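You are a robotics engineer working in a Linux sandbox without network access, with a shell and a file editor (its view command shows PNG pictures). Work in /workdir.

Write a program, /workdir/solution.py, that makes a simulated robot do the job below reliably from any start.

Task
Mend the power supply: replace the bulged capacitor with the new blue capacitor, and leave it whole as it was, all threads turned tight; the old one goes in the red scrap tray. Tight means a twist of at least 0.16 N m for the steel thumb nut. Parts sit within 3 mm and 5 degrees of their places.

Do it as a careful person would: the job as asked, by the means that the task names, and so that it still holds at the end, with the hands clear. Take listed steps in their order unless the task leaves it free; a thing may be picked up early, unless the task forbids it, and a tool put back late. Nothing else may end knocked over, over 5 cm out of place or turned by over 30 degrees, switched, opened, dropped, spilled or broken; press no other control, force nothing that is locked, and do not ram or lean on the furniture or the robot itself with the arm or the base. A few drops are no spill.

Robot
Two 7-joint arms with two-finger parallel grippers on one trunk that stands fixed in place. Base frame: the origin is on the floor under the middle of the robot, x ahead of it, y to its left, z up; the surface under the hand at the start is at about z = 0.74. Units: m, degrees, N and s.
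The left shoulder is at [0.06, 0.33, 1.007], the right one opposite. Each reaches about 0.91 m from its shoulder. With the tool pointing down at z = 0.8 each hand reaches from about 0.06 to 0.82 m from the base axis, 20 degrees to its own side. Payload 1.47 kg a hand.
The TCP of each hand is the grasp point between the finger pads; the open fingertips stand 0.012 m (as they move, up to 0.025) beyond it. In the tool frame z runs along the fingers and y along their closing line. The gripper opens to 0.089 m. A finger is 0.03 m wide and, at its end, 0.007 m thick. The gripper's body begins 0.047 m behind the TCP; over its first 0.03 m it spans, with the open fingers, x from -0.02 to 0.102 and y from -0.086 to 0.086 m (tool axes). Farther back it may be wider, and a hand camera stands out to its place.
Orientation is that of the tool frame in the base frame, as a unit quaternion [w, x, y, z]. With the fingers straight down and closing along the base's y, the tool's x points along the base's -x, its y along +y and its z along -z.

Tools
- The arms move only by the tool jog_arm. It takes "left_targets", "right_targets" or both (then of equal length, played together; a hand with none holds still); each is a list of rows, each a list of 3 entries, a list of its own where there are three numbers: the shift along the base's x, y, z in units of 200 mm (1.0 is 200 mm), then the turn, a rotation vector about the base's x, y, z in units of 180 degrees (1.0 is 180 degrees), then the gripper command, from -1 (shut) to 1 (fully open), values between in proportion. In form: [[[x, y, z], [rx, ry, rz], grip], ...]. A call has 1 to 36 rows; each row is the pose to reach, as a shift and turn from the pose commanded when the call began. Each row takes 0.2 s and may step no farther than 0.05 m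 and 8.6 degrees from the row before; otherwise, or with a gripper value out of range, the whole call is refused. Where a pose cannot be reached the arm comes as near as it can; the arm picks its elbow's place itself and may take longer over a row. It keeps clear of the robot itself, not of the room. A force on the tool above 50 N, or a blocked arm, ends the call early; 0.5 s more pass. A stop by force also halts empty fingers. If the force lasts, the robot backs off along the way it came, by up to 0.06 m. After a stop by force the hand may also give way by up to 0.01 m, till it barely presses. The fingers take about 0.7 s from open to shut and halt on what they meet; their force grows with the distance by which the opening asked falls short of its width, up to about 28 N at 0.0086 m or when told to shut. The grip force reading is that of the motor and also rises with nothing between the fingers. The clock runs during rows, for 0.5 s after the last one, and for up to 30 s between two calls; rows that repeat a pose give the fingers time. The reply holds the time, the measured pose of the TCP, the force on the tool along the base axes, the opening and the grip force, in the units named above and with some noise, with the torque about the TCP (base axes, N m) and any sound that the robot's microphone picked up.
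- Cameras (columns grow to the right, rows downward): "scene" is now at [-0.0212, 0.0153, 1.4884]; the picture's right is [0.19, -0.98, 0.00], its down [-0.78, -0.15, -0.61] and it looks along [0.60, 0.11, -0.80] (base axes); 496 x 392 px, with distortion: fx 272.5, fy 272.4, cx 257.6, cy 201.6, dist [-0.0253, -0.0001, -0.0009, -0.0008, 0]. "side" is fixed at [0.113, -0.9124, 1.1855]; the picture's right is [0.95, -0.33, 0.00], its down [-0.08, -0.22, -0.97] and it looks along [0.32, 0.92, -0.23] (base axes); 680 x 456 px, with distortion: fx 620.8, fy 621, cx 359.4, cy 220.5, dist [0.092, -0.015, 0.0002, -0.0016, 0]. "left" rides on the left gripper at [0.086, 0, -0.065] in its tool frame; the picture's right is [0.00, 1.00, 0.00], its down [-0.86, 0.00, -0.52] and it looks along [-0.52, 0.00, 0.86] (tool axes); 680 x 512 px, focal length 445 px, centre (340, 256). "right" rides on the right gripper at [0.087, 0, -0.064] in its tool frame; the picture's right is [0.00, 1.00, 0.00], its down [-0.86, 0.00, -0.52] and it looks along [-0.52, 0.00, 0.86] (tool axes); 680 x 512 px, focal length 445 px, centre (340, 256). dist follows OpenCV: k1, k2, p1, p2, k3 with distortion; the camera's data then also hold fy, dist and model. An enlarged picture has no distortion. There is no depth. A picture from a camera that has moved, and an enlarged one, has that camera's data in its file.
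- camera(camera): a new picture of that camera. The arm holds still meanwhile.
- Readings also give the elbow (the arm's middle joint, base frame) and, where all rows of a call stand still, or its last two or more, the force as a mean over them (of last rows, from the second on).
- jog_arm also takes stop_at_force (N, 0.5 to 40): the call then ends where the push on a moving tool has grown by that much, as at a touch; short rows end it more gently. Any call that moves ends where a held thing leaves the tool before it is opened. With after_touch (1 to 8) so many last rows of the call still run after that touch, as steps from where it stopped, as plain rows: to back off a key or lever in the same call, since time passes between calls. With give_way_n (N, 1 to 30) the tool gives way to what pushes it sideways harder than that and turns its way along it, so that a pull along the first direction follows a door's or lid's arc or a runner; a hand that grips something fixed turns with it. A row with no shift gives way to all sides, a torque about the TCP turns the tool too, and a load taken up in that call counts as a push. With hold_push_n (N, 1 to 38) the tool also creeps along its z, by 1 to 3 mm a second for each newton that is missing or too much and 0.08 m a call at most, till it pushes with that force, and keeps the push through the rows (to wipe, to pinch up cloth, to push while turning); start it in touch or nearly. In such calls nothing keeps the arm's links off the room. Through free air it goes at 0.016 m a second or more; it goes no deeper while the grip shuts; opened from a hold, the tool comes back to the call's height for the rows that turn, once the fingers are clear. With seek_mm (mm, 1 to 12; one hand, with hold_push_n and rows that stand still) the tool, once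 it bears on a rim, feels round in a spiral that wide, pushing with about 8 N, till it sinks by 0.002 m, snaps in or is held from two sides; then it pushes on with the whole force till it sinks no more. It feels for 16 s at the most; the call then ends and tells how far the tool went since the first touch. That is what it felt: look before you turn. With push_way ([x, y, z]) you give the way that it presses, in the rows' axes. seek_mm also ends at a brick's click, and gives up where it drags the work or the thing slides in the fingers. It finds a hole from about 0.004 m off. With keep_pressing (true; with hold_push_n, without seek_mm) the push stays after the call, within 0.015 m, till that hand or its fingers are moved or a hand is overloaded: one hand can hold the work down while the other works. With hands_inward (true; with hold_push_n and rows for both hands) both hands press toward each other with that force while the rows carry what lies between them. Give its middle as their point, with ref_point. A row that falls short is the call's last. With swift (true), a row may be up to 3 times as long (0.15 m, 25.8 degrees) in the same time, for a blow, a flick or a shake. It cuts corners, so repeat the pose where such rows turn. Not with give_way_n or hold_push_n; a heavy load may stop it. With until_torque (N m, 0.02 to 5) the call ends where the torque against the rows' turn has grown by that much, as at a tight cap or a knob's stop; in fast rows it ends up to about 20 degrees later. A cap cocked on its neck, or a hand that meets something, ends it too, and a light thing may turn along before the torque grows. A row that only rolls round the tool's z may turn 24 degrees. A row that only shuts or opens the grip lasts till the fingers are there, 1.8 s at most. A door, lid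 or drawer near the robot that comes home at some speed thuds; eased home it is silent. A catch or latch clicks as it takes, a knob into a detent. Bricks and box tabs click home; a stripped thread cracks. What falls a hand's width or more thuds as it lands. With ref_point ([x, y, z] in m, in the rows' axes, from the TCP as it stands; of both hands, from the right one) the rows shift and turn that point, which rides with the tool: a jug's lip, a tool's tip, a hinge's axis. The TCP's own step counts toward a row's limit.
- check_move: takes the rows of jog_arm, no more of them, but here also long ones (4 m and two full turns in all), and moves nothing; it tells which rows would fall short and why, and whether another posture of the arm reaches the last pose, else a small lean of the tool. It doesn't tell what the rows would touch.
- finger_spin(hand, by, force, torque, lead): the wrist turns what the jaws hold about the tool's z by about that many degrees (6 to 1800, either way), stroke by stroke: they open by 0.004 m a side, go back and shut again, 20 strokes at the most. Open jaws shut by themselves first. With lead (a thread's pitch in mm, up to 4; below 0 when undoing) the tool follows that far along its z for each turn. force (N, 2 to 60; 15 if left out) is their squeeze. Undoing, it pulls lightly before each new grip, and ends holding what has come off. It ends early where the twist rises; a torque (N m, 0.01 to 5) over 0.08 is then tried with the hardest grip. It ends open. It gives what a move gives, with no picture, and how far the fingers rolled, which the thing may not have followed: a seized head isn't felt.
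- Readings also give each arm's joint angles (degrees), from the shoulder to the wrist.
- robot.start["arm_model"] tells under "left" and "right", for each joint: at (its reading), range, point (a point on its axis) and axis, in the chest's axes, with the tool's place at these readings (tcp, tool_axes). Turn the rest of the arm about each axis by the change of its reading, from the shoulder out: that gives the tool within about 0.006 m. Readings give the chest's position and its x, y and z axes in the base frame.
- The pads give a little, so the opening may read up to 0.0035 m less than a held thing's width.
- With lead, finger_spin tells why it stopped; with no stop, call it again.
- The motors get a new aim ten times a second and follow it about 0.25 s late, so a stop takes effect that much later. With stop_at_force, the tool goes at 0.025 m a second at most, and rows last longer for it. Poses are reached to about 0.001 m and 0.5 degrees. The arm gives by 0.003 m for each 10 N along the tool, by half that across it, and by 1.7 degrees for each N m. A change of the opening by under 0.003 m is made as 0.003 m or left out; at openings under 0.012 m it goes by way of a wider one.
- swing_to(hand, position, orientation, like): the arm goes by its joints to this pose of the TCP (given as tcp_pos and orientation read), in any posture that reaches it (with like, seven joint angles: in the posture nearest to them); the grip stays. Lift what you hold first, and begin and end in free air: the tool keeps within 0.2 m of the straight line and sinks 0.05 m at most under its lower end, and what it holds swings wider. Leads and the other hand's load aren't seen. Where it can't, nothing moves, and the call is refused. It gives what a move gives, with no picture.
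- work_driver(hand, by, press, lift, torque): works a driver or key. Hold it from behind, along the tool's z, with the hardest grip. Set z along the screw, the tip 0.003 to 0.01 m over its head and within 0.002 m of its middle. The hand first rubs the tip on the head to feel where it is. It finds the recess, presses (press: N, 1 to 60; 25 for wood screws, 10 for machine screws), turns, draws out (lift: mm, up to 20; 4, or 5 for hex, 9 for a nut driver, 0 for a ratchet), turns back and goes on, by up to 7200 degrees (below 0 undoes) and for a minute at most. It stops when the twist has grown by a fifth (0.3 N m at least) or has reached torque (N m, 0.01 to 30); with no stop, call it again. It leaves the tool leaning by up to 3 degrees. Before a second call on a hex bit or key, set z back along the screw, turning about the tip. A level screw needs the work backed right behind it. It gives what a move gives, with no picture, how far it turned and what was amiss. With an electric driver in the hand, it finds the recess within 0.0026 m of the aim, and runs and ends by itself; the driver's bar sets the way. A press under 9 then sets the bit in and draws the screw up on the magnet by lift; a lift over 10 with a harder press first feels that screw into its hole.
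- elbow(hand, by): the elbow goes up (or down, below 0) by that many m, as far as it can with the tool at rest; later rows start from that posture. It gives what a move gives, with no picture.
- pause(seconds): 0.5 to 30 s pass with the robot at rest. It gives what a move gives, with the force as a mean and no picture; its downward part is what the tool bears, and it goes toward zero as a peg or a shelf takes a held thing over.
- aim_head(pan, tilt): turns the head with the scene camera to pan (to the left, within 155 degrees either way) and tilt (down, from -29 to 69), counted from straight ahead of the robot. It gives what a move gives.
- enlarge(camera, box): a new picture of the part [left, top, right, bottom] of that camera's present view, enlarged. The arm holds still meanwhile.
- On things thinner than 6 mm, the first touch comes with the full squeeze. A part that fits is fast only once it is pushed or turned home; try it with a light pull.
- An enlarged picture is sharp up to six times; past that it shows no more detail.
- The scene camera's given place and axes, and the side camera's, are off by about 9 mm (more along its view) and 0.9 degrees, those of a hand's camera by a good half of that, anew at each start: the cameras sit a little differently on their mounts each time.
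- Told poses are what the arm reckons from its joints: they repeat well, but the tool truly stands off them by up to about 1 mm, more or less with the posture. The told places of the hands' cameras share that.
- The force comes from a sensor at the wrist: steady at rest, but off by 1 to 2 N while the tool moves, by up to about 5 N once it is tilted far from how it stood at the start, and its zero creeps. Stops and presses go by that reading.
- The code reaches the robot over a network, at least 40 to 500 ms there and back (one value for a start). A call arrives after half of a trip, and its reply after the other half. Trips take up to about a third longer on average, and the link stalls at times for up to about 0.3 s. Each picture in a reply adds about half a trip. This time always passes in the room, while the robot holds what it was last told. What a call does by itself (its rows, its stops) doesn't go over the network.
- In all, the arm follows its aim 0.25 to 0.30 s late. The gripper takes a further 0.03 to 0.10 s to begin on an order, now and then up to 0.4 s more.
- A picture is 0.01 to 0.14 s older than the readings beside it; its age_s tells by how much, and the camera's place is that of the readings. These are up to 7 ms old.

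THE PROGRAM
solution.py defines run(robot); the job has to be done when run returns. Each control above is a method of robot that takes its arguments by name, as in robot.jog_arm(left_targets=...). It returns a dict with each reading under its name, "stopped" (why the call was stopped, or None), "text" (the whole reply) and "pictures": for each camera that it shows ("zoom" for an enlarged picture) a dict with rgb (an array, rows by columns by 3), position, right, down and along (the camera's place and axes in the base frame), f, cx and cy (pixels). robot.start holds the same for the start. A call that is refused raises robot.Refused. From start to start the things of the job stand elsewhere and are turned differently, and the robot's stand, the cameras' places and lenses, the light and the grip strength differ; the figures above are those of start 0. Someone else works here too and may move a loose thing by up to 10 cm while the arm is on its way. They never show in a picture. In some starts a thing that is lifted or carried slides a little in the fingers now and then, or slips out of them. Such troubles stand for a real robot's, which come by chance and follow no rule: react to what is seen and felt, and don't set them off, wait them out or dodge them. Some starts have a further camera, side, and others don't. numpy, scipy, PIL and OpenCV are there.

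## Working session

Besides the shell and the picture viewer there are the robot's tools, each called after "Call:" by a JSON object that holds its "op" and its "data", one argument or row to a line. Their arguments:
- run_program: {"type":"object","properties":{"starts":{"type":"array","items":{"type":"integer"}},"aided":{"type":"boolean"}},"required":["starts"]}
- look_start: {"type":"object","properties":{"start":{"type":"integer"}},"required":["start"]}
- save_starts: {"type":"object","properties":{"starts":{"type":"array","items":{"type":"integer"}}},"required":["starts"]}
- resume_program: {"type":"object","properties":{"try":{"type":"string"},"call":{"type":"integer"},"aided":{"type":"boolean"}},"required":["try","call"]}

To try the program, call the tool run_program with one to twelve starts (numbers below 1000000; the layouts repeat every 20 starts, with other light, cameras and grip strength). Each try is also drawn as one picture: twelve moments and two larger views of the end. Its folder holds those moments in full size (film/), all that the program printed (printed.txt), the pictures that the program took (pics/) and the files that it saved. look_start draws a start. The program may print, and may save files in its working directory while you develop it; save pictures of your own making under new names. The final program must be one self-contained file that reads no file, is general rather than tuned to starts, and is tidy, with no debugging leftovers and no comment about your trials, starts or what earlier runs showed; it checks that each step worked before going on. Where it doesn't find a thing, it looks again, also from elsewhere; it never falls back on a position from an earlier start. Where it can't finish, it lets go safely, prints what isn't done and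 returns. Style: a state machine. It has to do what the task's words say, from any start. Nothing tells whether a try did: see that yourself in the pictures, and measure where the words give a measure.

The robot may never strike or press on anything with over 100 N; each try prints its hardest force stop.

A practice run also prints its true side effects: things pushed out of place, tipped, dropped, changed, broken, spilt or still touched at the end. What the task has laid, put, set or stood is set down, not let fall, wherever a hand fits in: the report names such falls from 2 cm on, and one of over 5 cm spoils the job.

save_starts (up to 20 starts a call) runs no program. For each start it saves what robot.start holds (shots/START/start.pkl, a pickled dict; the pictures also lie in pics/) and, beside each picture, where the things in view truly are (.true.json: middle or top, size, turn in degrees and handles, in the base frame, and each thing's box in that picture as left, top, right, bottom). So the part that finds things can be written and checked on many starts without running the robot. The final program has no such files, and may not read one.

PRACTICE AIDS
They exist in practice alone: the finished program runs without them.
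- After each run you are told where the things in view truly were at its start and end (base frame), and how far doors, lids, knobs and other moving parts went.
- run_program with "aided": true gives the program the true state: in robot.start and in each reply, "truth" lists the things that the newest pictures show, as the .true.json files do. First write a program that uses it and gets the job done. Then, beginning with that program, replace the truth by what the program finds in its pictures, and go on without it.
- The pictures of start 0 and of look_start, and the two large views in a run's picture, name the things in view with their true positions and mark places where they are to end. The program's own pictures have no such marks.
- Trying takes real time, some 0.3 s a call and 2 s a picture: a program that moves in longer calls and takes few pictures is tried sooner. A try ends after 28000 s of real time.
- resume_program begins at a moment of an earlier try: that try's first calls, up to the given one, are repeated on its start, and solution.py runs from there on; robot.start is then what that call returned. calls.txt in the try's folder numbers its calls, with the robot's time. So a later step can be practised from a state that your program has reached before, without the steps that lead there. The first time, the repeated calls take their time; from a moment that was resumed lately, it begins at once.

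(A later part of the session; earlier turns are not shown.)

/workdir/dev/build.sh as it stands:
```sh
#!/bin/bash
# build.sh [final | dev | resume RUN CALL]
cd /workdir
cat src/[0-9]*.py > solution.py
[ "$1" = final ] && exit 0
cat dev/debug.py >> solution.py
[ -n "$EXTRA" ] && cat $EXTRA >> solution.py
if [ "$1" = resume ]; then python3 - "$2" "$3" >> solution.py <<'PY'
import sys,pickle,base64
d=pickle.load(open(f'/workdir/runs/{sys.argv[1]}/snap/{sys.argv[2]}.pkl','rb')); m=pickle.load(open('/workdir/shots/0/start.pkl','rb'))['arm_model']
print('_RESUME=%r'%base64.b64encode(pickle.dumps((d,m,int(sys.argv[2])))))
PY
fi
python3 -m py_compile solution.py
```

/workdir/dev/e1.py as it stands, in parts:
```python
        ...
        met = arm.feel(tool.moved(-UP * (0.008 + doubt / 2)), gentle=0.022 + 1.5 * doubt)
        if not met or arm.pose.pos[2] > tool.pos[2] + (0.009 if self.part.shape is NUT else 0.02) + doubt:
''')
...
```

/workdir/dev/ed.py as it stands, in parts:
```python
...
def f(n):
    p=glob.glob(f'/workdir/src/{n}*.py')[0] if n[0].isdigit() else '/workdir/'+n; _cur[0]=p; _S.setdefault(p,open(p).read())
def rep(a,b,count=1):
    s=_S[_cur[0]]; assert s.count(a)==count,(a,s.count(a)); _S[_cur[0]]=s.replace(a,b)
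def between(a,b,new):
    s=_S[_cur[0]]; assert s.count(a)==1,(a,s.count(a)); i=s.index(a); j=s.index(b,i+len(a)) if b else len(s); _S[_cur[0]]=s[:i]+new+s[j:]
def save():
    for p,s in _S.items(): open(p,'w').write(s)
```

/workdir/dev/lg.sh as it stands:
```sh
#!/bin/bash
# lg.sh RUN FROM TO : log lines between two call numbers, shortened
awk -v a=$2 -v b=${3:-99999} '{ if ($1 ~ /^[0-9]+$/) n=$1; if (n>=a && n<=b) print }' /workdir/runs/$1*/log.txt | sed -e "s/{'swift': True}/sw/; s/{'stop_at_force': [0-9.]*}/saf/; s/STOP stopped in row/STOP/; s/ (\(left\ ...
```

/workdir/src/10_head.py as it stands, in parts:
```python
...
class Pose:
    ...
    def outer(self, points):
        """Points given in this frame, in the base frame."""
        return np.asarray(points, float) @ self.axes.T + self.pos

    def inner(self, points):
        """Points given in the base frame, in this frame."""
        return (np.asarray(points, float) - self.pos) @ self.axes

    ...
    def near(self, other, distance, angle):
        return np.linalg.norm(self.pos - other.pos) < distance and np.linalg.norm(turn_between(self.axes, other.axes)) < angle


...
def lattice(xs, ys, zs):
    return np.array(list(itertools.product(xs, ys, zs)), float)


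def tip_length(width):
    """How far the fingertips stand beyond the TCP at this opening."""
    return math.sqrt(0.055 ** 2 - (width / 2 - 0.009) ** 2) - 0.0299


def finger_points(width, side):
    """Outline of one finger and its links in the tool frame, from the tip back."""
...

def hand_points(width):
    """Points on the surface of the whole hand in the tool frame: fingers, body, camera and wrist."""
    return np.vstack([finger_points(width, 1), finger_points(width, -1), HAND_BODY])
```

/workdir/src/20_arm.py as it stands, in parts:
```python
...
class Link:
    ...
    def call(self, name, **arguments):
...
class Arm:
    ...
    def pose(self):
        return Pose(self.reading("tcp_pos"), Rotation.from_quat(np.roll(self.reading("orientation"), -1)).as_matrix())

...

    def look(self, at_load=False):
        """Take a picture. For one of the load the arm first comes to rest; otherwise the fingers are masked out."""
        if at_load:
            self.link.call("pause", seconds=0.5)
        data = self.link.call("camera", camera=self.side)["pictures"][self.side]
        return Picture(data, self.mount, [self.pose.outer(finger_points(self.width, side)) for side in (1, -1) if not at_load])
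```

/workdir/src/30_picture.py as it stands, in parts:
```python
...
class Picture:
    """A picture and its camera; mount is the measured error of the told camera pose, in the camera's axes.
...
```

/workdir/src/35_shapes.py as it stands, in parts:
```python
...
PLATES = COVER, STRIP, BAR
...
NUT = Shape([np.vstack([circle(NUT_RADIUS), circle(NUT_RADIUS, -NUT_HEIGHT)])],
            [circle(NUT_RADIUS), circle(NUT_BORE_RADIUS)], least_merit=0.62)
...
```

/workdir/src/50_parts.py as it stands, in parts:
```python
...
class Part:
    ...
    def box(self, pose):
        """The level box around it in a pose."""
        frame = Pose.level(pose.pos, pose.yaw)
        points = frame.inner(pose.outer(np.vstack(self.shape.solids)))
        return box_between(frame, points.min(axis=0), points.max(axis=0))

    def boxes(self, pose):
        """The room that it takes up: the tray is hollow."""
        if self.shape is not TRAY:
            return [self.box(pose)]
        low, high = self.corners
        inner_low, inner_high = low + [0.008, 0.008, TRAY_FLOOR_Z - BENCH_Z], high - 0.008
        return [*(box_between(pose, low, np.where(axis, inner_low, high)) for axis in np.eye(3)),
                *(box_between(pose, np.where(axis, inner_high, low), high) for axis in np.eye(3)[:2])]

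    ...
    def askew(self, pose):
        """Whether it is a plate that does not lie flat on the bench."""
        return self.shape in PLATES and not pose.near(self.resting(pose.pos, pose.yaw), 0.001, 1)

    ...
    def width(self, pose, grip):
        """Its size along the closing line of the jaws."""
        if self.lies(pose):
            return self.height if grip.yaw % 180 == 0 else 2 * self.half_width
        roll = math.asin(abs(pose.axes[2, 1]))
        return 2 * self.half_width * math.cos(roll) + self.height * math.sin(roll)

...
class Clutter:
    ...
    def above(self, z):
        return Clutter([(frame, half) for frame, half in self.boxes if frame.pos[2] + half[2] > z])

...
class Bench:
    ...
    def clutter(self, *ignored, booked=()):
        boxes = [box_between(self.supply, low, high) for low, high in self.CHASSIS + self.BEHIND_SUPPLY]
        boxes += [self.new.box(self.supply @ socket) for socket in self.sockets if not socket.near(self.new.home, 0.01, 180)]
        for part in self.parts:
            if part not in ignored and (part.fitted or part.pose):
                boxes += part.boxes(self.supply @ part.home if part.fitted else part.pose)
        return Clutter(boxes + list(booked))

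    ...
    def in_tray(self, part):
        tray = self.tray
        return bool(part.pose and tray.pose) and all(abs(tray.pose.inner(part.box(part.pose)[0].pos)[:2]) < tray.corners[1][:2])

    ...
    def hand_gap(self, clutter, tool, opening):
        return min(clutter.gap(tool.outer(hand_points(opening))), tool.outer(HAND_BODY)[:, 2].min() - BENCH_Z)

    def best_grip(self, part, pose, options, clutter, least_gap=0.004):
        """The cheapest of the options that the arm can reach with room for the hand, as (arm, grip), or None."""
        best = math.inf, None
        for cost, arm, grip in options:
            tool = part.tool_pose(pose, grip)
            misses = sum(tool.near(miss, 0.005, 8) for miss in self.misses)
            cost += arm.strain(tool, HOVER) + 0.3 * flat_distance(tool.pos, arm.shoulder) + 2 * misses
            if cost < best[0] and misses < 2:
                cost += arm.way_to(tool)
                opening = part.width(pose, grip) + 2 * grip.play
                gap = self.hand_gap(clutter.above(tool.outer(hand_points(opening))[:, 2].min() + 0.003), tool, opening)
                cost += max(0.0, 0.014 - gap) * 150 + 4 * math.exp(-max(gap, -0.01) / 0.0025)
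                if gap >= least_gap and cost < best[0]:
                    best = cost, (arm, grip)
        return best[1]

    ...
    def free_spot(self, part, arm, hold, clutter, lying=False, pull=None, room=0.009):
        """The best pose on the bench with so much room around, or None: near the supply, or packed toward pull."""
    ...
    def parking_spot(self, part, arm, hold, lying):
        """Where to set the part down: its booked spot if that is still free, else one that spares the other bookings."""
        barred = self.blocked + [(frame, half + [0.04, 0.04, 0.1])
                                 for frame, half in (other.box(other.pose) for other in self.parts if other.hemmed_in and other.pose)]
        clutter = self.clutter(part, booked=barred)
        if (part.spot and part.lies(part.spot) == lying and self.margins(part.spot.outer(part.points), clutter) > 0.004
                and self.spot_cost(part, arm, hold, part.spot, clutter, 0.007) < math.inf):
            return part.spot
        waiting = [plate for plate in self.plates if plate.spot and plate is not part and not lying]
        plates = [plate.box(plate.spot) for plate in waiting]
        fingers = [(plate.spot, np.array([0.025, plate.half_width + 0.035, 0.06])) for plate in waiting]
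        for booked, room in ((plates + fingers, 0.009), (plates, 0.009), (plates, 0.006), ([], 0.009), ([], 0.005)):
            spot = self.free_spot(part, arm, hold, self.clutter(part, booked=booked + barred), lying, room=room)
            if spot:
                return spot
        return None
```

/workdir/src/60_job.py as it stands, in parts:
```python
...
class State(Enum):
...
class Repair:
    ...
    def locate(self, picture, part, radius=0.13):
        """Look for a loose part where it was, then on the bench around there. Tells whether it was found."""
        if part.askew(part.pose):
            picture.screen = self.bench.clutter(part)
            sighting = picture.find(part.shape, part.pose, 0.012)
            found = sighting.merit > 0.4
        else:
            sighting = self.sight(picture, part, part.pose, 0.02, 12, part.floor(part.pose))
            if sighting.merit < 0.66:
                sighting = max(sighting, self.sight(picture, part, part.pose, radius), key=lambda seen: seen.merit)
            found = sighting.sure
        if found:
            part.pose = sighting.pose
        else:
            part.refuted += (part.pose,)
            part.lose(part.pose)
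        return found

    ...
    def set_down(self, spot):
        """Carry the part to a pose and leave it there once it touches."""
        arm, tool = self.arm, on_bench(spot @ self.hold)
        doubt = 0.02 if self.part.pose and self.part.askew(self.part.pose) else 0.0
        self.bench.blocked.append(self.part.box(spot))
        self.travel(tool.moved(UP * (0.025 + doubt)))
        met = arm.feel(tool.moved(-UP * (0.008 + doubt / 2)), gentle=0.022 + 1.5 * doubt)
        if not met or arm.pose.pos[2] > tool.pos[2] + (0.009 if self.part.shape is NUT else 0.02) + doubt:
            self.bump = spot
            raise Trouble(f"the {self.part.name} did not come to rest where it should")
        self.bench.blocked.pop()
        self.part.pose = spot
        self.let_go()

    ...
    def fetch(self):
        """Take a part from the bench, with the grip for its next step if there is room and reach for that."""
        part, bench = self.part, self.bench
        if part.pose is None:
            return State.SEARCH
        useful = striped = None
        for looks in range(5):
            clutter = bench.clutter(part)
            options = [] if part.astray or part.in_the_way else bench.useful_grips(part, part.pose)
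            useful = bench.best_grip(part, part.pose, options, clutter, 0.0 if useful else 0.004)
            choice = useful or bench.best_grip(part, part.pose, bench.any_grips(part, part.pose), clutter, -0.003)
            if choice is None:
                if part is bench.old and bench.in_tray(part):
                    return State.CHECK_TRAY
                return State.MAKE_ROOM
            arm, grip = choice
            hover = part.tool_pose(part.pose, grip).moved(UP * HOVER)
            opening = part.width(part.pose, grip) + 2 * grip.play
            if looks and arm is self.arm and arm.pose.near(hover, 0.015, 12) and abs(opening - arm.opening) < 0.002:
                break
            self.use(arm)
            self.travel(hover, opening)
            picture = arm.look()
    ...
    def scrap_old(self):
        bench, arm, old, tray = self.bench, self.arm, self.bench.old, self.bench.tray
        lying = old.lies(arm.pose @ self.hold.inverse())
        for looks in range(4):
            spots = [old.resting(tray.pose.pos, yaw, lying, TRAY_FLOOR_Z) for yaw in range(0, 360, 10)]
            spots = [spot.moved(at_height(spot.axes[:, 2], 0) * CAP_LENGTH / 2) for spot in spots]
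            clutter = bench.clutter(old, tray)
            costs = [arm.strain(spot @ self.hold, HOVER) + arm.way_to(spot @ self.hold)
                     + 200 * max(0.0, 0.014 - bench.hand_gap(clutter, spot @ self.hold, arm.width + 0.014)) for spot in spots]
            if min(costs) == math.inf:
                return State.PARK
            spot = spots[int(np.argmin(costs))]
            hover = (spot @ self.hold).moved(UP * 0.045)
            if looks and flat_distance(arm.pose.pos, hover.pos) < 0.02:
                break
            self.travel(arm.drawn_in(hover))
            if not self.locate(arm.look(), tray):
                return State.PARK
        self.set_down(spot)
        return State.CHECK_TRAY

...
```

View /workdir/dev/v.png

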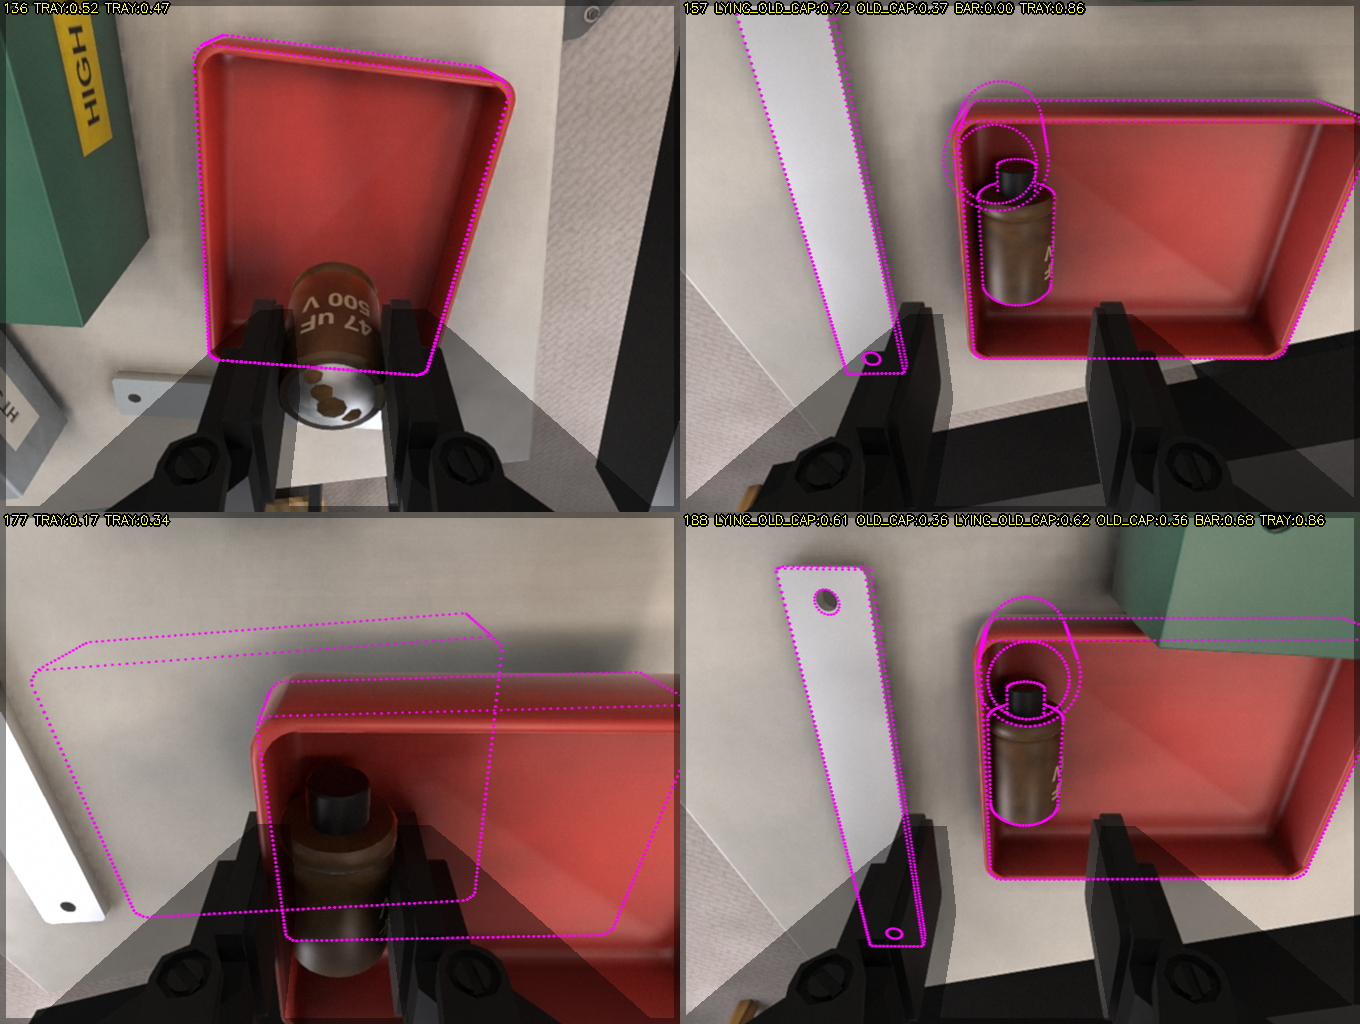

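```bash
cd /workdir && cat > dev/e2.py <<'EOF'
from ed import *
f('20')
rep('''    def look(self, at_load=False):
        """Take a picture. For one of the load the arm first comes to rest; otherwise the fingers are masked out."""
        if at_load:
            self.link.call("pause", seconds=0.5)
        data = self.link.call("camera", camera=self.side)["pictures"][self.side]
        return Picture(data, self.mount, [self.pose.outer(finger_points(self.width, side)) for side in (1, -1) if not at_load])''',
'''    def look(self, at_load=False, load=()):
        """Take a picture. For one of the load the arm first comes to rest; otherwise fingers and load are masked out."""
        if at_load:
            self.link.call("pause", seconds=0.5)
        data = self.link.call("camera", camera=self.side)["pictures"][self.side]
        blinds = [] if at_load else [finger_points(self.width, 1), finger_points(self.width, -1), *load]
        return Picture(data, self.mount, [self.pose.outer(blind) for blind in blinds])''')
save()
f('10')
rep('''def hand_points(width):''','''def pinch_points(width, opening):
    """Points in the room that the fingertips sweep as they shut from an opening to a width."""
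    across = np.linspace(width / 2 + 0.001, opening / 2, 4)
    return lattice((-0.013, 0, 0.013), (*across, *-across), tip_length(width) - np.array([0.002, 0.012]))


def hand_points(width):''')
save()
f('50')
rep('''                opening = part.width(pose, grip) + 2 * grip.play
                gap = self.hand_gap(clutter.above(tool.outer(hand_points(opening))[:, 2].min() + 0.003), tool, opening)
                cost += max(0.0, 0.014 - gap) * 150 + 4 * math.exp(-max(gap, -0.01) / 0.0025)
                if gap >= least_gap and cost < best[0]:''','''                width = part.width(pose, grip)
                opening = width + 2 * grip.play
                around = clutter.above(tool.outer(hand_points(opening))[:, 2].min() + 0.003)
                gap = self.hand_gap(around, tool, opening)
                cost += max(0.0, 0.014 - gap) * 150 + 4 * math.exp(-max(gap, -0.01) / 0.0025)
                if gap >= least_gap and cost < best[0] and around.gap(tool.outer(pinch_points(width, opening))) > -0.0015:''')
between('''        barred = self.blocked + [(frame''','''        clutter = self.clutter(part, booked=barred)''','''        barred = self.blocked + [other.surroundings(other.pose, 0.04) for other in self.parts if other.hemmed_in and other.pose]
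        lost = [other for other in self.parts if other is not part and other.last and not (other.fitted or other.pose)]
''')
rep('''        for booked, room in ((plates + fingers, 0.009), (plates, 0.009), (plates, 0.006), ([], 0.009), ([], 0.005)):
            spot = self.free_spot(part, arm, hold, self.clutter(part, booked=booked + barred), lying, room=room)''',
'''        for booked, room, doubt in ((plates + fingers, 0.009, 0.1), (plates, 0.009, 0.08), (plates, 0.006, 0.06),
                                    ([], 0.009, 0.03), ([], 0.005, 0.0)):
            booked = booked + barred + [other.surroundings(other.last, doubt) for other in lost]
            spot = self.free_spot(part, arm, hold, self.clutter(part, booked=booked), lying, room=room)''')
rep('''    def boxes(self, pose):''','''    def surroundings(self, pose, margin):
        frame, half = self.box(pose)
        return frame, half + [margin, margin, 0.1]

    def boxes(self, pose):''')
save()
f('60')
rep('''            found = sighting.sure
''','''            found = sighting.sure or sighting.merit > 0.45 and sighting.pose.near(part.pose, 0.004, 3)
''')
rep('''        doubt = 0.02 if self.part.pose and self.part.askew(self.part.pose) else 0.0
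''','''        doubt = 0.02 if self.part.pose and self.part.askew(self.part.pose) else 0.0
        leeway = (0.02 if self.part.shape in PLATES else 0.009) + doubt + 0.008 * bool(self.bench.blocked)
''')
rep('''tool.pos[2] + (0.009 if self.part.shape is NUT else 0.02) + doubt:''','''tool.pos[2] + leeway:''')
rep('''        if part.pose is None:
            return State.SEARCH
        useful = striped = None
        for looks in range(5):
''','''        if part.pose is None:
            return State.SEARCH
        useful = striped = None
        for looks in range(5):
            if part is bench.old and bench.in_tray(part):
                return State.CHECK_TRAY
''')
rep('''                if part is bench.old and bench.in_tray(part):
                    return State.CHECK_TRAY
                return State.MAKE_ROOM''','''                return State.MAKE_ROOM''')
rep('''            if not self.locate(arm.look(), tray):''','''            if not self.locate(arm.look(load=[self.hold.inner(solid) for solid in old.shape.solids]), tray):''')
save()
EOF
cat dev/ed.py; PYTHONPATH=dev python3 dev/e2.py && grep -n "barred" src/50_parts.py && dev/build.sh dev && W=200 dev/lg.sh 033_start9 186 250 | cut -c1-210 | grep -v "fit "
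```

```text
# tiny editor: from ed import *; f('60'); rep(a,b); between(a,b,new); save()
import glob
_S={}; _cur=[None]
def f(n):
    p=glob.glob(f'/workdir/src/{n}*.py')[0] if n[0].isdigit() else '/workdir/'+n; _cur[0]=p; _S.setdefault(p,open(p).read())
def rep(a,b,count=1):
    s=_S[_cur[0]]; assert s.count(a)==count,(a,s.count(a)); _S[_cur[0]]=s.replace(a,b)
def between(a,b,new):
    s=_S[_cur[0]]; assert s.count(a)==1,(a,s.count(a)); i=s.index(a); j=s.index(b,i+len(a)) if b else len(s); _S[_cur[0]]=s[:i]+new+s[j:]
def save():
    for p,s in _S.items(): open(p,'w').write(s)
385:        barred = self.blocked + [other.surroundings(other.pose, 0.04) for other in self.parts if other.hemmed_in and other.pose]
387:        clutter = self.clutter(part, booked=barred)
396:            booked = booked + barred + [other.surroundings(other.last, doubt) for other in lost]
 186 t=489.4 r n=12 d=[-0.5 -5.9 8.9] r=179.9 sw p=[ 0.5452 -0.0408 0.913 ] y=-89.4 l=[-0.2 -0. ] F=[-0.2, 0.2, 0.1] Tz=0.0 w=0.0888 g=0.1 J7=-48 
 187 camera 'right'
== fetch clamp bar (call 187, t=489)
 188 t=493.8 r n=16 d=[ 80.9 -274.2 -82.6] r=195.3 sw p=[ 0.626 -0.3146 0.8308] y=75.0 l=[ 0.1 -0.2] F=[-0.3, 0.0, 0.3] Tz=0.0 w=0.0417 g=0.2 J7=108 
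 189 camera 'right'
 190 t=499.0 r n=12 d=[ -1.7 -0.5 -70.7] r=0.1 saf p=[ 0.6239 -0.3149 0.7641] y=75.0 l=[ 0.2 -0. ] F=[0.0, 0.2, 0.4] Tz=0.0 w=0.0417 g=0.1 J7=108 STOP 11
 191 t=499.9 r n=1 d=[0. 0. 1.6] r=0.0 p=[ 0.6238 -0.315 0.7652] y=75.0 l=[ 0.1 -0.2] F=[-0.4, 0.0, -0.1] Tz=0.0 w=0.0417 g=0.1 J7=108 
 192 t=501.2 r n=1 d=[0. 0. 0.] r=0.0 p=[ 0.6237 -0.315 0.7653] y=75.0 l=[ 0.2 -0. ] F=[-0.2, 0.0, -0.3] Tz=0.0 w=0.0 g=22.6 J7=108 
PRINT fetch: the right jaws stand at 0 mm, not at 28
== recover clamp bar (call 192, t=501)
 193 t=502.4 r n=1 d=[0. 0. 0.] r=0.0 p=[ 0.6237 -0.315 0.7654] y=75.0 l=[ 0.2 -0. ] F=[-0.4, -0.3, 0.4] Tz=0.0 w=0.012 g=0.2 J7=108 
 194 t=503.7 r n=3 d=[ 0. 0. 40.] r=0.0 p=[ 0.6238 -0.3155 0.8049] y=75.0 l=[ 0.2 -0. ] F=[-0.4, 0.2, -0.2] Tz=0.0 w=0.012 g=0.0 J7=108 
== fetch clamp bar (call 194, t=504)
 195 t=507.0 r n=13 d=[ 6.4 23.2 25.2] r=179.9 sw p=[ 0.6301 -0.2914 0.8307] y=-105.1 l=[ 0.1 -0.1] F=[0.0, 0.1, -0.1] Tz=0.01 w=0.042 g=0.0 J7=-57 
 196 camera 'right'
 197 t=511.6 r n=7 d=[ 62.6 -81. 3.5] r=20.0 sw p=[ 0.6931 -0.373 0.8336] y=-104.9 l=[19.4 -5. ] F=[0.3, -0.4, 0.0] Tz=0.02 w=0.042 g=0.0 J7=-79 
 198 camera 'right'
 199 t=517.4 r n=12 d=[ 0.3 0.7 -70.4] r=0.0 saf p=[ 0.6935 -0.3724 0.7677] y=-104.9 l=[19.4 -5. ] F=[-0.2, -0.3, 0.5] Tz=0.0 w=0.042 g=0.1 J7=-80 STOP 12
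 200 t=518.3 r n=1 d=[0. 0. 1.5] r=0.0 p=[ 0.6937 -0.3724 0.7686] y=-104.9 l=[19.4 -5. ] F=[0.1, -0.2, -0.1] Tz=0.0 w=0.042 g=0.0 J7=-80 
 201 t=519.4 r n=1 d=[0. 0. 0.] r=0.0 p=[ 0.6938 -0.3723 0.7687] y=-104.9 l=[19.4 -5. ] F=[0.6, -0.5, 0.2] Tz=0.02 w=0.028 g=27.4 J7=-80 
 202 t=520.7 r n=3 d=[ 0. 0. 20.] r=0.0 p=[ 0.6938 -0.3724 0.7892] y=-104.9 l=[19.3 -5.1] F=[0.1, 0.3, -0.9] Tz=0.0 w=0.028 g=28.0 J7=-80 
== park clamp bar (call 202, t=521)
 203 t=528.1 r n=24 d=[-77.7 21.7 4.7] r=0.1 {'swift': False} p=[ 0.6165 -0.3503 0.7939] y=-104.9 l=[19.2 -5.1] F=[0.5, -0.1, -0.2] Tz=0.02 w=0.028 g=27.7 J7=-83 
 204 elbow {'hand': 'right', 'by': 0.2}
 205 t=533.6 r n=21 d=[ -0.1 -0.1 -33.1] r=0.1 saf p=[ 0.6161 -0.3506 0.7687] y=-104.9 l=[19.3 -5.1] F=[0.5, 0.0, 0.2] Tz=0.03 w=0.028 g=28.3 J7=-95 STOP 16
 206 t=534.7 r n=1 d=[0. 0. 0.] r=0.0 p=[ 0.616 -0.3506 0.7686] y=-104.9 l=[19.3 -5.1] F=[0.4, -0.2, 0.0] Tz=0.02 w=0.0333 g=0.1 J7=-95 
 207 t=535.8 r n=1 d=[0. 0. 0.] r=0.0 p=[ 0.6161 -0.3506 0.7687] y=-104.9 l=[19.3 -5.1] F=[0.3, 0.1, 0.0] Tz=0.01 w=0.042 g=0.0 J7=-95 
 208 t=537.5 r n=5 d=[ -2.8 -10.6 63.1] r=0.0 p=[ 0.6126 -0.3609 0.8319] y=-104.9 l=[19.2 -5.1] F=[0.1, 0.0, -0.2] Tz=0.0 w=0.042 g=0.1 J7=-95 
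== fetch clamp bar (call 208, t=538)
 209 t=539.4 r n=2 d=[19. 69.5 -1.5] r=19.9 sw p=[ 0.6315 -0.2928 0.8304] y=-105.2 l=[ 0.4 -0.1] F=[-0.5, -0.3, -0.2] Tz=0.0 w=0.042 g=0.1 J7=-66 
 210 camera 'right'
 211 t=545.3 r n=12 d=[ -0.5 0.5 -70.6] r=0.3 saf p=[ 0.6317 -0.2918 0.7638] y=-105.2 l=[-0.1 0.1] F=[-0.4, -0.1, 0.9] Tz=0.0 w=0.042 g=0.0 J7=-64 STOP 12
 212 t=547.0 r n=1 d=[0. 0. 1.6] r=0.0 p=[ 0.6315 -0.2918 0.7649] y=-105.2 l=[-0.1 -0.1] F=[-0.3, 0.1, 0.1] Tz=0.01 w=0.042 g=0.0 J7=-64 
 213 t=548.1 r n=1 d=[0. 0. 0.] r=0.0 p=[ 0.6316 -0.2914 0.7651] y=-105.2 l=[-0.1 -0.1] F=[-0.3, 0.2, 0.1] Tz=0.0 w=0.028 g=27.7 J7=-64 
 214 t=549.4 r n=3 d=[ 0. 0. 20.] r=0.0 p=[ 0.6313 -0.2914 0.7851] y=-105.3 l=[-0.1 -0.1] F=[-0.2, 0.0, -0.9] Tz=0.01 w=0.028 g=27.4 J7=-64 
== put_on clamp bar (call 214, t=549)
 215 t=553.9 r n=35 d=[-87.1 244.2 112. ] r=165.0 {'swift': False} p=[ 0.6059 -0.2192 0.8397] y=157.6 l=[ 0.3 -0.2] F=[-0.2, 0.0, 0.1] Tz=0.0 w=0.0 g=15.1 J7=33 STOP 18
PRINT put_on: the load left the right hand
== recover clamp bar (call 215, t=554)
 216 t=555.0 r n=1 d=[0. 0. 0.] r=0.0 p=[ 0.6057 -0.2193 0.8395] y=157.7 l=[ 0.3 -0.2] F=[-0.5, 0.1, 0.3] Tz=0.0 w=0.0059 g=0.1 J7=32 
 217 t=556.1 r n=1 d=[0. 0. 0.] r=0.0 p=[ 0.6057 -0.2193 0.8395] y=157.7 l=[ 0.3 -0.2] F=[-0.3, 0.0, 0.2] Tz=0.0 w=0.014 g=0.0 J7=32 
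 218 t=557.8 r n=5 d=[-0.1 -0.2 65. ] r=0.0 p=[ 0.6052 -0.2197 0.9051] y=157.7 l=[ 0.3 -0.2] F=[-0.9, -0.1, 0.4] Tz=0.0 w=0.014 g=0.0 J7=33 
== search clamp bar (call 218, t=558)
 219 t=559.3 r n=3 d=[ 23.6 -5.9 105. ] r=4.5 sw p=[ 0.6291 -0.2256 1.0095] y=162.2 l=[-0. -0.1] F=[-0.4, -0.2, 0.3] Tz=0.0 w=0.0888 g=0.0 J7=28 
 220 camera 'right'
 221 t=561.5 r n=6 d=[-23.3 45.3 0.2] r=90.0 sw p=[ 0.6065 -0.1808 1.0105] y=-107.8 l=[ 0.1 -0.1] F=[-0.5, 0.1, 0.0] Tz=0.01 w=0.0888 g=0.0 J7=-55 
 222 camera 'right'
== review (call 222, t=562)
 223 t=571.8 r n=5 d=[-61.7 168.9 -0.1] r=18.1 sw p=[ 0.5444 -0.0114 1.01 ] y=-89.7 l=[-0.2 0.1] F=[-0.2, -0.4, 0.2] Tz=0.0 w=0.0888 g=0.1 J7=-52 
 224 camera 'right'
 225 t=574.2 r n=7 d=[ 34.9 -45.2 0. ] r=105.0 sw p=[ 0.5796 -0.056 1.0094] y=164.9 l=[-0.1 0.2] F=[-0.3, 0.1, 0.0] Tz=0.01 w=0.0888 g=0.2 J7=44 
 226 camera 'right'
== fetch clamp bar (call 226, t=574)
 227 t=579.9 r n=8 d=[ 51. -181. -169.] r=23.3 sw p=[ 0.6303 -0.2374 0.8412] y=153.2 l=[ -9.2 -17.8] F=[0.2, 0.3, -0.2] Tz=0.0 w=0.0423 g=0.1 J7=56 
 228 camera 'right'
 229 t=586.7 r n=18 d=[ -8.4 4. -72.5] r=0.0 saf p=[ 0.6223 -0.2334 0.7681] y=153.2 l=[ -9.2 -17.8] F=[-0.3, 0.1, -0.4] Tz=0.01 w=0.0423 g=0.1 J7=62 
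 230 t=587.8 r n=1 d=[0. 0. 0.] r=0.0 p=[ 0.6216 -0.2334 0.7686] y=153.2 l=[ -9.1 -17.8] F=[0.1, -0.1, 0.1] Tz=0.01 w=0.0283 g=28.1 J7=62 
 231 t=589.1 r n=3 d=[ 0. 0. 20.] r=0.0 p=[ 0.6217 -0.2333 0.7884] y=153.2 l=[ -9.2 -17.8] F=[-0.3, 0.3, -1.5] Tz=0.01 w=0.0283 g=27.8 J7=60 
== park clamp bar (call 231, t=589)
 232 t=593.3 r n=17 d=[ 11. -51.7 23.9] r=102.1 {'swift': False} p=[ 0.6331 -0.285 0.8129] y=-105.1 l=[27.9 -7.2] F=[0.1, -0.1, -0.9] Tz=0.0 w=0.0283 g=28.3 J7=-84 
 233 elbow {'hand': 'right', 'by': 0.2}
 234 t=601.8 r n=36 d=[ -0. -0. -51.3] r=0.1 saf p=[ 0.6327 -0.2853 0.7692] y=-105.1 l=[27.8 -7.3] F=[0.2, -0.2, 0.0] Tz=0.02 w=0.0283 g=27.9 J7=-97 STOP 31
 235 t=602.9 r n=1 d=[0. 0. 0.] r=0.0 p=[ 0.6327 -0.2853 0.7692] y=-105.1 l=[27.8 -7.3] F=[0.2, -0.4, 0.2] Tz=0.02 w=0.0344 g=0.1 J7=-97 
 236 t=604.0 r n=1 d=[0. 0. 0.] r=0.0 p=[ 0.6327 -0.2852 0.7692] y=-105.1 l=[27.8 -7.3] F=[0.3, -0.3, 0.2] Tz=0.03 w=0.0423 g=0.1 J7=-97 
 237 t=605.7 r n=5 d=[ -3.9 -14.9 61.1] r=0.0 p=[ 0.6287 -0.3002 0.8303] y=-105.1 l=[27.8 -7.3] F=[0.0, -0.1, -0.1] Tz=0.0 w=0.0423 g=0.1 J7=-96 
== fetch clamp bar (call 237, t=606)
 238 t=607.8 r n=3 d=[2.5 8.7 0.1] r=28.7 sw p=[ 0.6312 -0.2924 0.8298] y=-104.7 l=[ 0.2 -0. ] F=[-0.4, 0.2, 0.0] Tz=0.0 w=0.0423 g=0.0 J7=-65 
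 239 camera 'right'
 240 t=613.5 r n=12 d=[ -1.8 -1.4 -70.4] r=1.6 saf p=[ 0.6295 -0.2943 0.7641] y=-106.3 l=[ 0. -0.] F=[-0.4, -0.1, 0.4] Tz=0.01 w=0.0423 g=0.0 J7=-63 STOP 11
 241 t=615.1 r n=1 d=[0. 0. 1.6] r=0.0 p=[ 0.6294 -0.2931 0.7658] y=-106.3 l=[ 0.2 -0. ] F=[-0.5, -0.2, -0.1] Tz=0.01 w=0.0423 g=0.1 J7=-62 
 242 t=616.8 r n=1 d=[0. 0. 0.] r=0.0 p=[ 0.6294 -0.2932 0.7658] y=-106.3 l=[ 0.2 -0. ] F=[-0.3, -0.1, -0.1] Tz=-0.01 w=0.028 g=27.7 J7=-62 
 243 t=618.1 r n=3 d=[ 0. 0. 20.] r=0.0 p=[ 0.6294 -0.2926 0.7859] y=-106.3 l=[ 0.1 -0.1] F=[-0.3, 0.1, -0.9] Tz=0.01 w=0.028 g=28.2 J7=-63 
== put_on clamp bar (call 243, t=618)
 244 t=626.1 r n=36 d=[-85. 245.8 112. ] r=163.5 {'swift': False} p=[ 0.5447 -0.0468 0.8976] y=90.5 l=[-0.2 0.2] F=[-0.4, 0.0, -0.7] Tz=0.0 w=0.028 g=27.7 J7=118 
 245 pause {'seconds': 0.5}
 246 camera 'right'
 247 t=629.2 r n=4 d=[ 0.5 0.7 -8.9] r=0.3 saf p=[ 0.5452 -0.0461 0.8889] y=89.9 l=[-0.2 0.2] F=[-0.3, 0.1, -0.8] Tz=0.01 w=0.028 g=28.0 J7=119 
 248 t=634.8 r n=26 d=[ -0. -0.1 -29. ] r=0.0 saf p=[ 0.5454 -0.0458 0.8641] y=89.9 l=[-0.1 0.2] F=[-0.4, 0.1, 0.1] Tz=0.01 w=0.028 g=27.9 J7=119 STOP 24
 249 t=635.9 r n=1 d=[0. 0. 0.] r=0.0 p=[ 0.5454 -0.0458 0.8641] y=89.9 l=[-0.1 0.2] F=[-0.5, 0.2, 0.1] Tz=0.01 w=0.0333 g=0.0 J7=119 
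 250 t=637.0 r n=1 d=[0. 0. 0.] r=0.0 p=[ 0.5453 -0.0459 0.8641] y=89.9 l=[-0.1 0.2] F=[-0.5, 0.1, 0.1] Tz=0.01 w=0.0423 g=0.1 J7=119 
```

Call:
{"op": "run_program", "data": {
  "starts": [6,14,15,16,17,18,19,2],
  "aided": true
}}

```text
start 6: the program ran to its end; ended at 801 s after 326 calls; force stops 0; side effects: none; picture: runs/034_start6/film.png
truly, at the start (base frame, m): green capacitor cover middle [0.545, 0.115, 0.821], turned -90.0 degrees; blue capacitor middle [0.445, -0.04, 0.753], turned 13.0 degrees; steel thumb nut middle [0.545, 0.197, 0.858], turned -90.0 degrees; steel thumb nut middle [0.545, 0.033, 0.858], turned -90.0 degrees; red scrap tray top [0.335, 0.153, 0.744], turned -107.0 degrees; small plywood block middle [0.55, -0.09, 0.749], turned -90.0 degrees; red scrap tray middle [0.335, 0.153, 0.754], turned -107.0 degrees; power supply chassis middle [0.59, 0.115, 0.8], turned -90.0 degrees
truly, at the end (base frame, m): green capacitor cover middle [0.545, 0.115, 0.821], turned -90.0 degrees; blue capacitor middle [0.545, 0.115, 0.81], turned -90.0 degrees; steel thumb nut middle [0.545, 0.197, 0.858], turned 170.0 degrees; steel thumb nut middle [0.545, 0.033, 0.858], turned 119.0 degrees; bulged capacitor middle [0.334, 0.153, 0.771], turned -100.0 degrees; red scrap tray top [0.335, 0.153, 0.744], turned -107.0 degrees; red scrap tray middle [0.335, 0.153, 0.754], turned -107.0 degrees
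191 fetch: the load left the left hand
326 The supply is mended: left thumb nut 0.25 N m, right thumb nut 0.25 N m

start 14: the program ran to its end; ended at 797 s after 350 calls; force stops 0; side effects: none; picture: runs/034_start14/film.png
truly, at the start (base frame, m): green capacitor cover middle [0.545, 0.165, 0.821], turned -90.0 degrees; blue capacitor middle [0.446, 0.084, 0.753], turned 90.0 degrees; steel thumb nut middle [0.545, 0.247, 0.858], turned -90.0 degrees; steel thumb nut middle [0.545, 0.083, 0.858], turned -90.0 degrees; red scrap tray top [0.338, 0.256, 0.744], turned -109.0 degrees; red scrap tray middle [0.338, 0.256, 0.754], turned -109.0 degrees; small plywood block middle [0.55, -0.04, 0.749], turned -90.0 degrees; power supply chassis middle [0.59, 0.165, 0.8], turned -90.0 degrees
truly, at the end (base frame, m): green capacitor cover middle [0.545, 0.165, 0.821], turned -90.0 degrees; blue capacitor middle [0.545, 0.165, 0.81], turned -90.0 degrees; steel thumb nut middle [0.545, 0.247, 0.858], turned -112.0 degrees; steel thumb nut middle [0.545, 0.083, 0.858], turned 51.0 degrees; bulged capacitor middle [0.337, 0.256, 0.771], turned -90.0 degrees; red scrap tray top [0.338, 0.256, 0.744], turned -109.0 degrees; red scrap tray middle [0.338, 0.256, 0.754], turned -109.0 degrees
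296 fetch: the left jaws stand at 0 mm, not at 24
350 The supply is mended: left thumb nut 0.27 N m, right thumb nut 0.23 N m

start 15: the program ran to its end; ended at 815 s after 314 calls; force stops 0; side effects: none; picture: runs/034_start15/film.png
truly, at the start (base frame, m): green capacitor cover middle [0.595, 0.015, 0.821], turned -90.0 degrees; blue capacitor middle [0.689, -0.178, 0.753], turned 42.0 degrees; steel thumb nut middle [0.595, 0.097, 0.858], turned -90.0 degrees; steel thumb nut middle [0.595, -0.067, 0.858], turned -90.0 degrees; red scrap tray top [0.431, 0.029, 0.744], turned -114.0 degrees; red scrap tray middle [0.431, 0.029, 0.754], turned -114.0 degrees; small plywood block middle [0.6, -0.19, 0.749], turned -90.0 degrees; power supply chassis middle [0.64, 0.015, 0.8], turned -90.0 degrees
truly, at the end (base frame, m): green capacitor cover middle [0.595, 0.014, 0.821], turned -90.0 degrees; blue capacitor middle [0.595, 0.015, 0.81], turned -90.0 degrees; steel thumb nut middle [0.595, 0.097, 0.858], turned 71.0 degrees; steel thumb nut middle [0.595, -0.067, 0.858], turned 157.0 degrees; bulged capacitor middle [0.431, 0.028, 0.771], turned -100.0 degrees; red scrap tray top [0.431, 0.028, 0.744], turned -114.0 degrees
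314 The supply is mended: left thumb nut 0.25 N m, right thumb nut 0.23 N m

start 16: the program ran to its end; ended at 1216 s after 387 calls; force stops 0; side effects: none; picture: runs/034_start16/film.png
truly, at the start (base frame, m): green capacitor cover middle [0.545, 0.015, 0.821], turned -90.0 degrees; blue capacitor middle [0.452, -0.068, 0.753], turned -117.0 degrees; steel thumb nut middle [0.545, 0.097, 0.858], turned -90.0 degrees; steel thumb nut middle [0.545, -0.067, 0.858], turned -90.0 degrees; red scrap tray top [0.341, 0.026, 0.744], turned -79.0 degrees; red scrap tray middle [0.341, 0.026, 0.754], turned -79.0 degrees; small plywood block middle [0.55, -0.19, 0.749], turned -90.0 degrees; power supply chassis middle [0.59, 0.015, 0.8], turned -90.0 degrees
truly, at the end (base frame, m): green capacitor cover middle [0.545, 0.015, 0.821], turned -89.0 degrees; blue capacitor middle [0.545, 0.015, 0.81], turned -90.0 degrees; steel thumb nut middle [0.545, 0.097, 0.858], turned -96.0 degrees; steel thumb nut middle [0.545, -0.067, 0.858], turned -129.0 degrees; bulged capacitor middle [0.336, 0.026, 0.771], turned -100.0 degrees; red scrap tray top [0.338, 0.026, 0.744], turned -77.0 degrees
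76 park: the load left the left hand
109 fetch: the left jaws stand at 0 mm, not at 14
387 The supply is mended: left thumb nut 0.34 N m, right thumb nut 0.27 N m

start 17: the program ran to its end; ended at 851 s after 352 calls; force stops 0; side effects: none; picture: runs/034_start17/film.png
truly, at the start (base frame, m): green capacitor cover middle [0.495, 0.165, 0.821], turned -90.0 degrees; blue capacitor middle [0.414, -0.08, 0.753], turned -24.0 degrees; steel thumb nut middle [0.495, 0.247, 0.858], turned -90.0 degrees; steel thumb nut middle [0.495, 0.083, 0.858], turned -90.0 degrees; red scrap tray top [0.304, 0.215, 0.744], turned -94.0 degrees; small plywood block middle [0.5, -0.04, 0.749], turned -90.0 degrees; power supply chassis middle [0.54, 0.165, 0.8], turned -90.0 degrees; red scrap tray middle [0.304, 0.215, 0.754], turned -94.0 degrees
truly, at the end (base frame, m): green capacitor cover middle [0.495, 0.165, 0.821], turned -90.0 degrees; blue capacitor middle [0.495, 0.165, 0.81], turned -90.0 degrees; steel thumb nut middle [0.495, 0.247, 0.858], turned -68.0 degrees; steel thumb nut middle [0.495, 0.083, 0.858], turned 56.0 degrees; bulged capacitor middle [0.305, 0.214, 0.771], turned -50.0 degrees; red scrap tray top [0.304, 0.215, 0.744], turned -94.0 degrees; red scrap tray middle [0.304, 0.215, 0.754], turned -94.0 degrees
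145 scrap_old: the bulged capacitor did not come to rest where it should
215 put_on: the load left the left hand
352 The supply is mended: left thumb nut 0.29 N m, right thumb nut 0.28 N m

start 18: the program ran to its end; ended at 1018 s after 406 calls; force stops 0; side effects: none; picture: runs/034_start18/film.png
truly, at the start (base frame, m): green capacitor cover middle [0.495, 0.015, 0.821], turned -90.0 degrees; blue capacitor middle [0.405, -0.192, 0.753], turned -4.0 degrees; steel thumb nut middle [0.495, 0.097, 0.858], turned -90.0 degrees; steel thumb nut middle [0.495, -0.067, 0.858], turned -90.0 degrees; red scrap tray top [0.315, 0.023, 0.744], turned -77.0 degrees; small plywood block middle [0.5, -0.19, 0.749], turned -90.0 degrees; red scrap tray middle [0.315, 0.023, 0.754], turned -77.0 degrees; power supply chassis middle [0.54, 0.015, 0.8], turned -90.0 degrees
truly, at the end (base frame, m): green capacitor cover middle [0.495, 0.015, 0.821], turned -90.0 degrees; blue capacitor middle [0.495, 0.015, 0.81], turned -90.0 degrees; steel thumb nut middle [0.495, 0.097, 0.858], turned 60.0 degrees; steel thumb nut middle [0.495, -0.067, 0.858], turned 90.0 degrees; bulged capacitor middle [0.314, 0.023, 0.771], turned -100.0 degrees; red scrap tray top [0.315, 0.023, 0.744], turned -77.0 degrees; small plywood block middle [0.5, -0.19, 0.749], turned -90.0 degrees
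121 lift_off: the load left the left hand
216 put_on: the load left the left hand
257 fetch: the load left the left hand
406 The supply is mended: left thumb nut 0.25 N m, right thumb nut 0.27 N m

start 19: the program ran to its end; ended at 1005 s after 440 calls; force stops 0; side effects: none; picture: runs/034_start19/film.png
truly, at the start (base frame, m): green capacitor cover middle [0.495, 0.065, 0.821], turned -90.0 degrees; blue capacitor middle [0.414, -0.104, 0.753], turned 82.0 degrees; steel thumb nut middle [0.495, 0.147, 0.858], turned -90.0 degrees; steel thumb nut middle [0.495, -0.017, 0.858], turned -90.0 degrees; red scrap tray top [0.349, 0.126, 0.744], turned -78.0 degrees; small plywood block middle [0.5, -0.14, 0.749], turned -90.0 degrees; power supply chassis middle [0.54, 0.065, 0.8], turned -90.0 degrees; red scrap tray middle [0.349, 0.126, 0.754], turned -78.0 degrees; power supply leaflet middle [0.782, 0.032, 0.873], turned -83.0 degrees
truly, at the end (base frame, m): green capacitor cover middle [0.494, 0.065, 0.821], turned -90.0 degrees; blue capacitor middle [0.494, 0.065, 0.81], turned -90.0 degrees; steel thumb nut middle [0.495, 0.147, 0.858], turned 177.0 degrees; steel thumb nut middle [0.494, -0.017, 0.858], turned -95.0 degrees; bulged capacitor middle [0.348, 0.126, 0.771], turned -90.0 degrees; red scrap tray top [0.349, 0.126, 0.744], turned -78.0 degrees
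264 put_on: the cover does not go over the studs
297 put_on: the cover does not go over the studs
308 fetch: the load left the left hand
440 The supply is mended: left thumb nut 0.23 N m, right thumb nut 0.25 N m

start 2: the program ran to its end; ended at 1104 s after 387 calls; force stops 0; side effects: none; picture: runs/034_start2/film.png
truly, at the start (base frame, m): green capacitor cover middle [0.658, 0.042, 0.821], turned -45.0 degrees; blue capacitor middle [0.713, -0.123, 0.753], turned -180.0 degrees; steel thumb nut middle [0.6, 0.1, 0.858], turned -45.0 degrees; steel thumb nut middle [0.716, -0.016, 0.858], turned -45.0 degrees; red scrap tray top [0.487, 0.008, 0.744], turned -81.0 degrees; red scrap tray middle [0.487, 0.008, 0.754], turned -81.0 degrees
truly, at the end (base frame, m): green capacitor cover middle [0.658, 0.042, 0.821], turned -45.0 degrees; blue capacitor middle [0.658, 0.042, 0.811], turned -45.0 degrees; steel thumb nut middle [0.6, 0.1, 0.858], turned 101.0 degrees; steel thumb nut middle [0.715, -0.016, 0.858], turned 26.0 degrees; bulged capacitor middle [0.488, 0.01, 0.771], turned -60.0 degrees; red scrap tray top [0.487, 0.008, 0.744], turned -81.0 degrees
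387 The supply is mended: left thumb nut 0.29 N m, right thumb nut 0.23 N m
```

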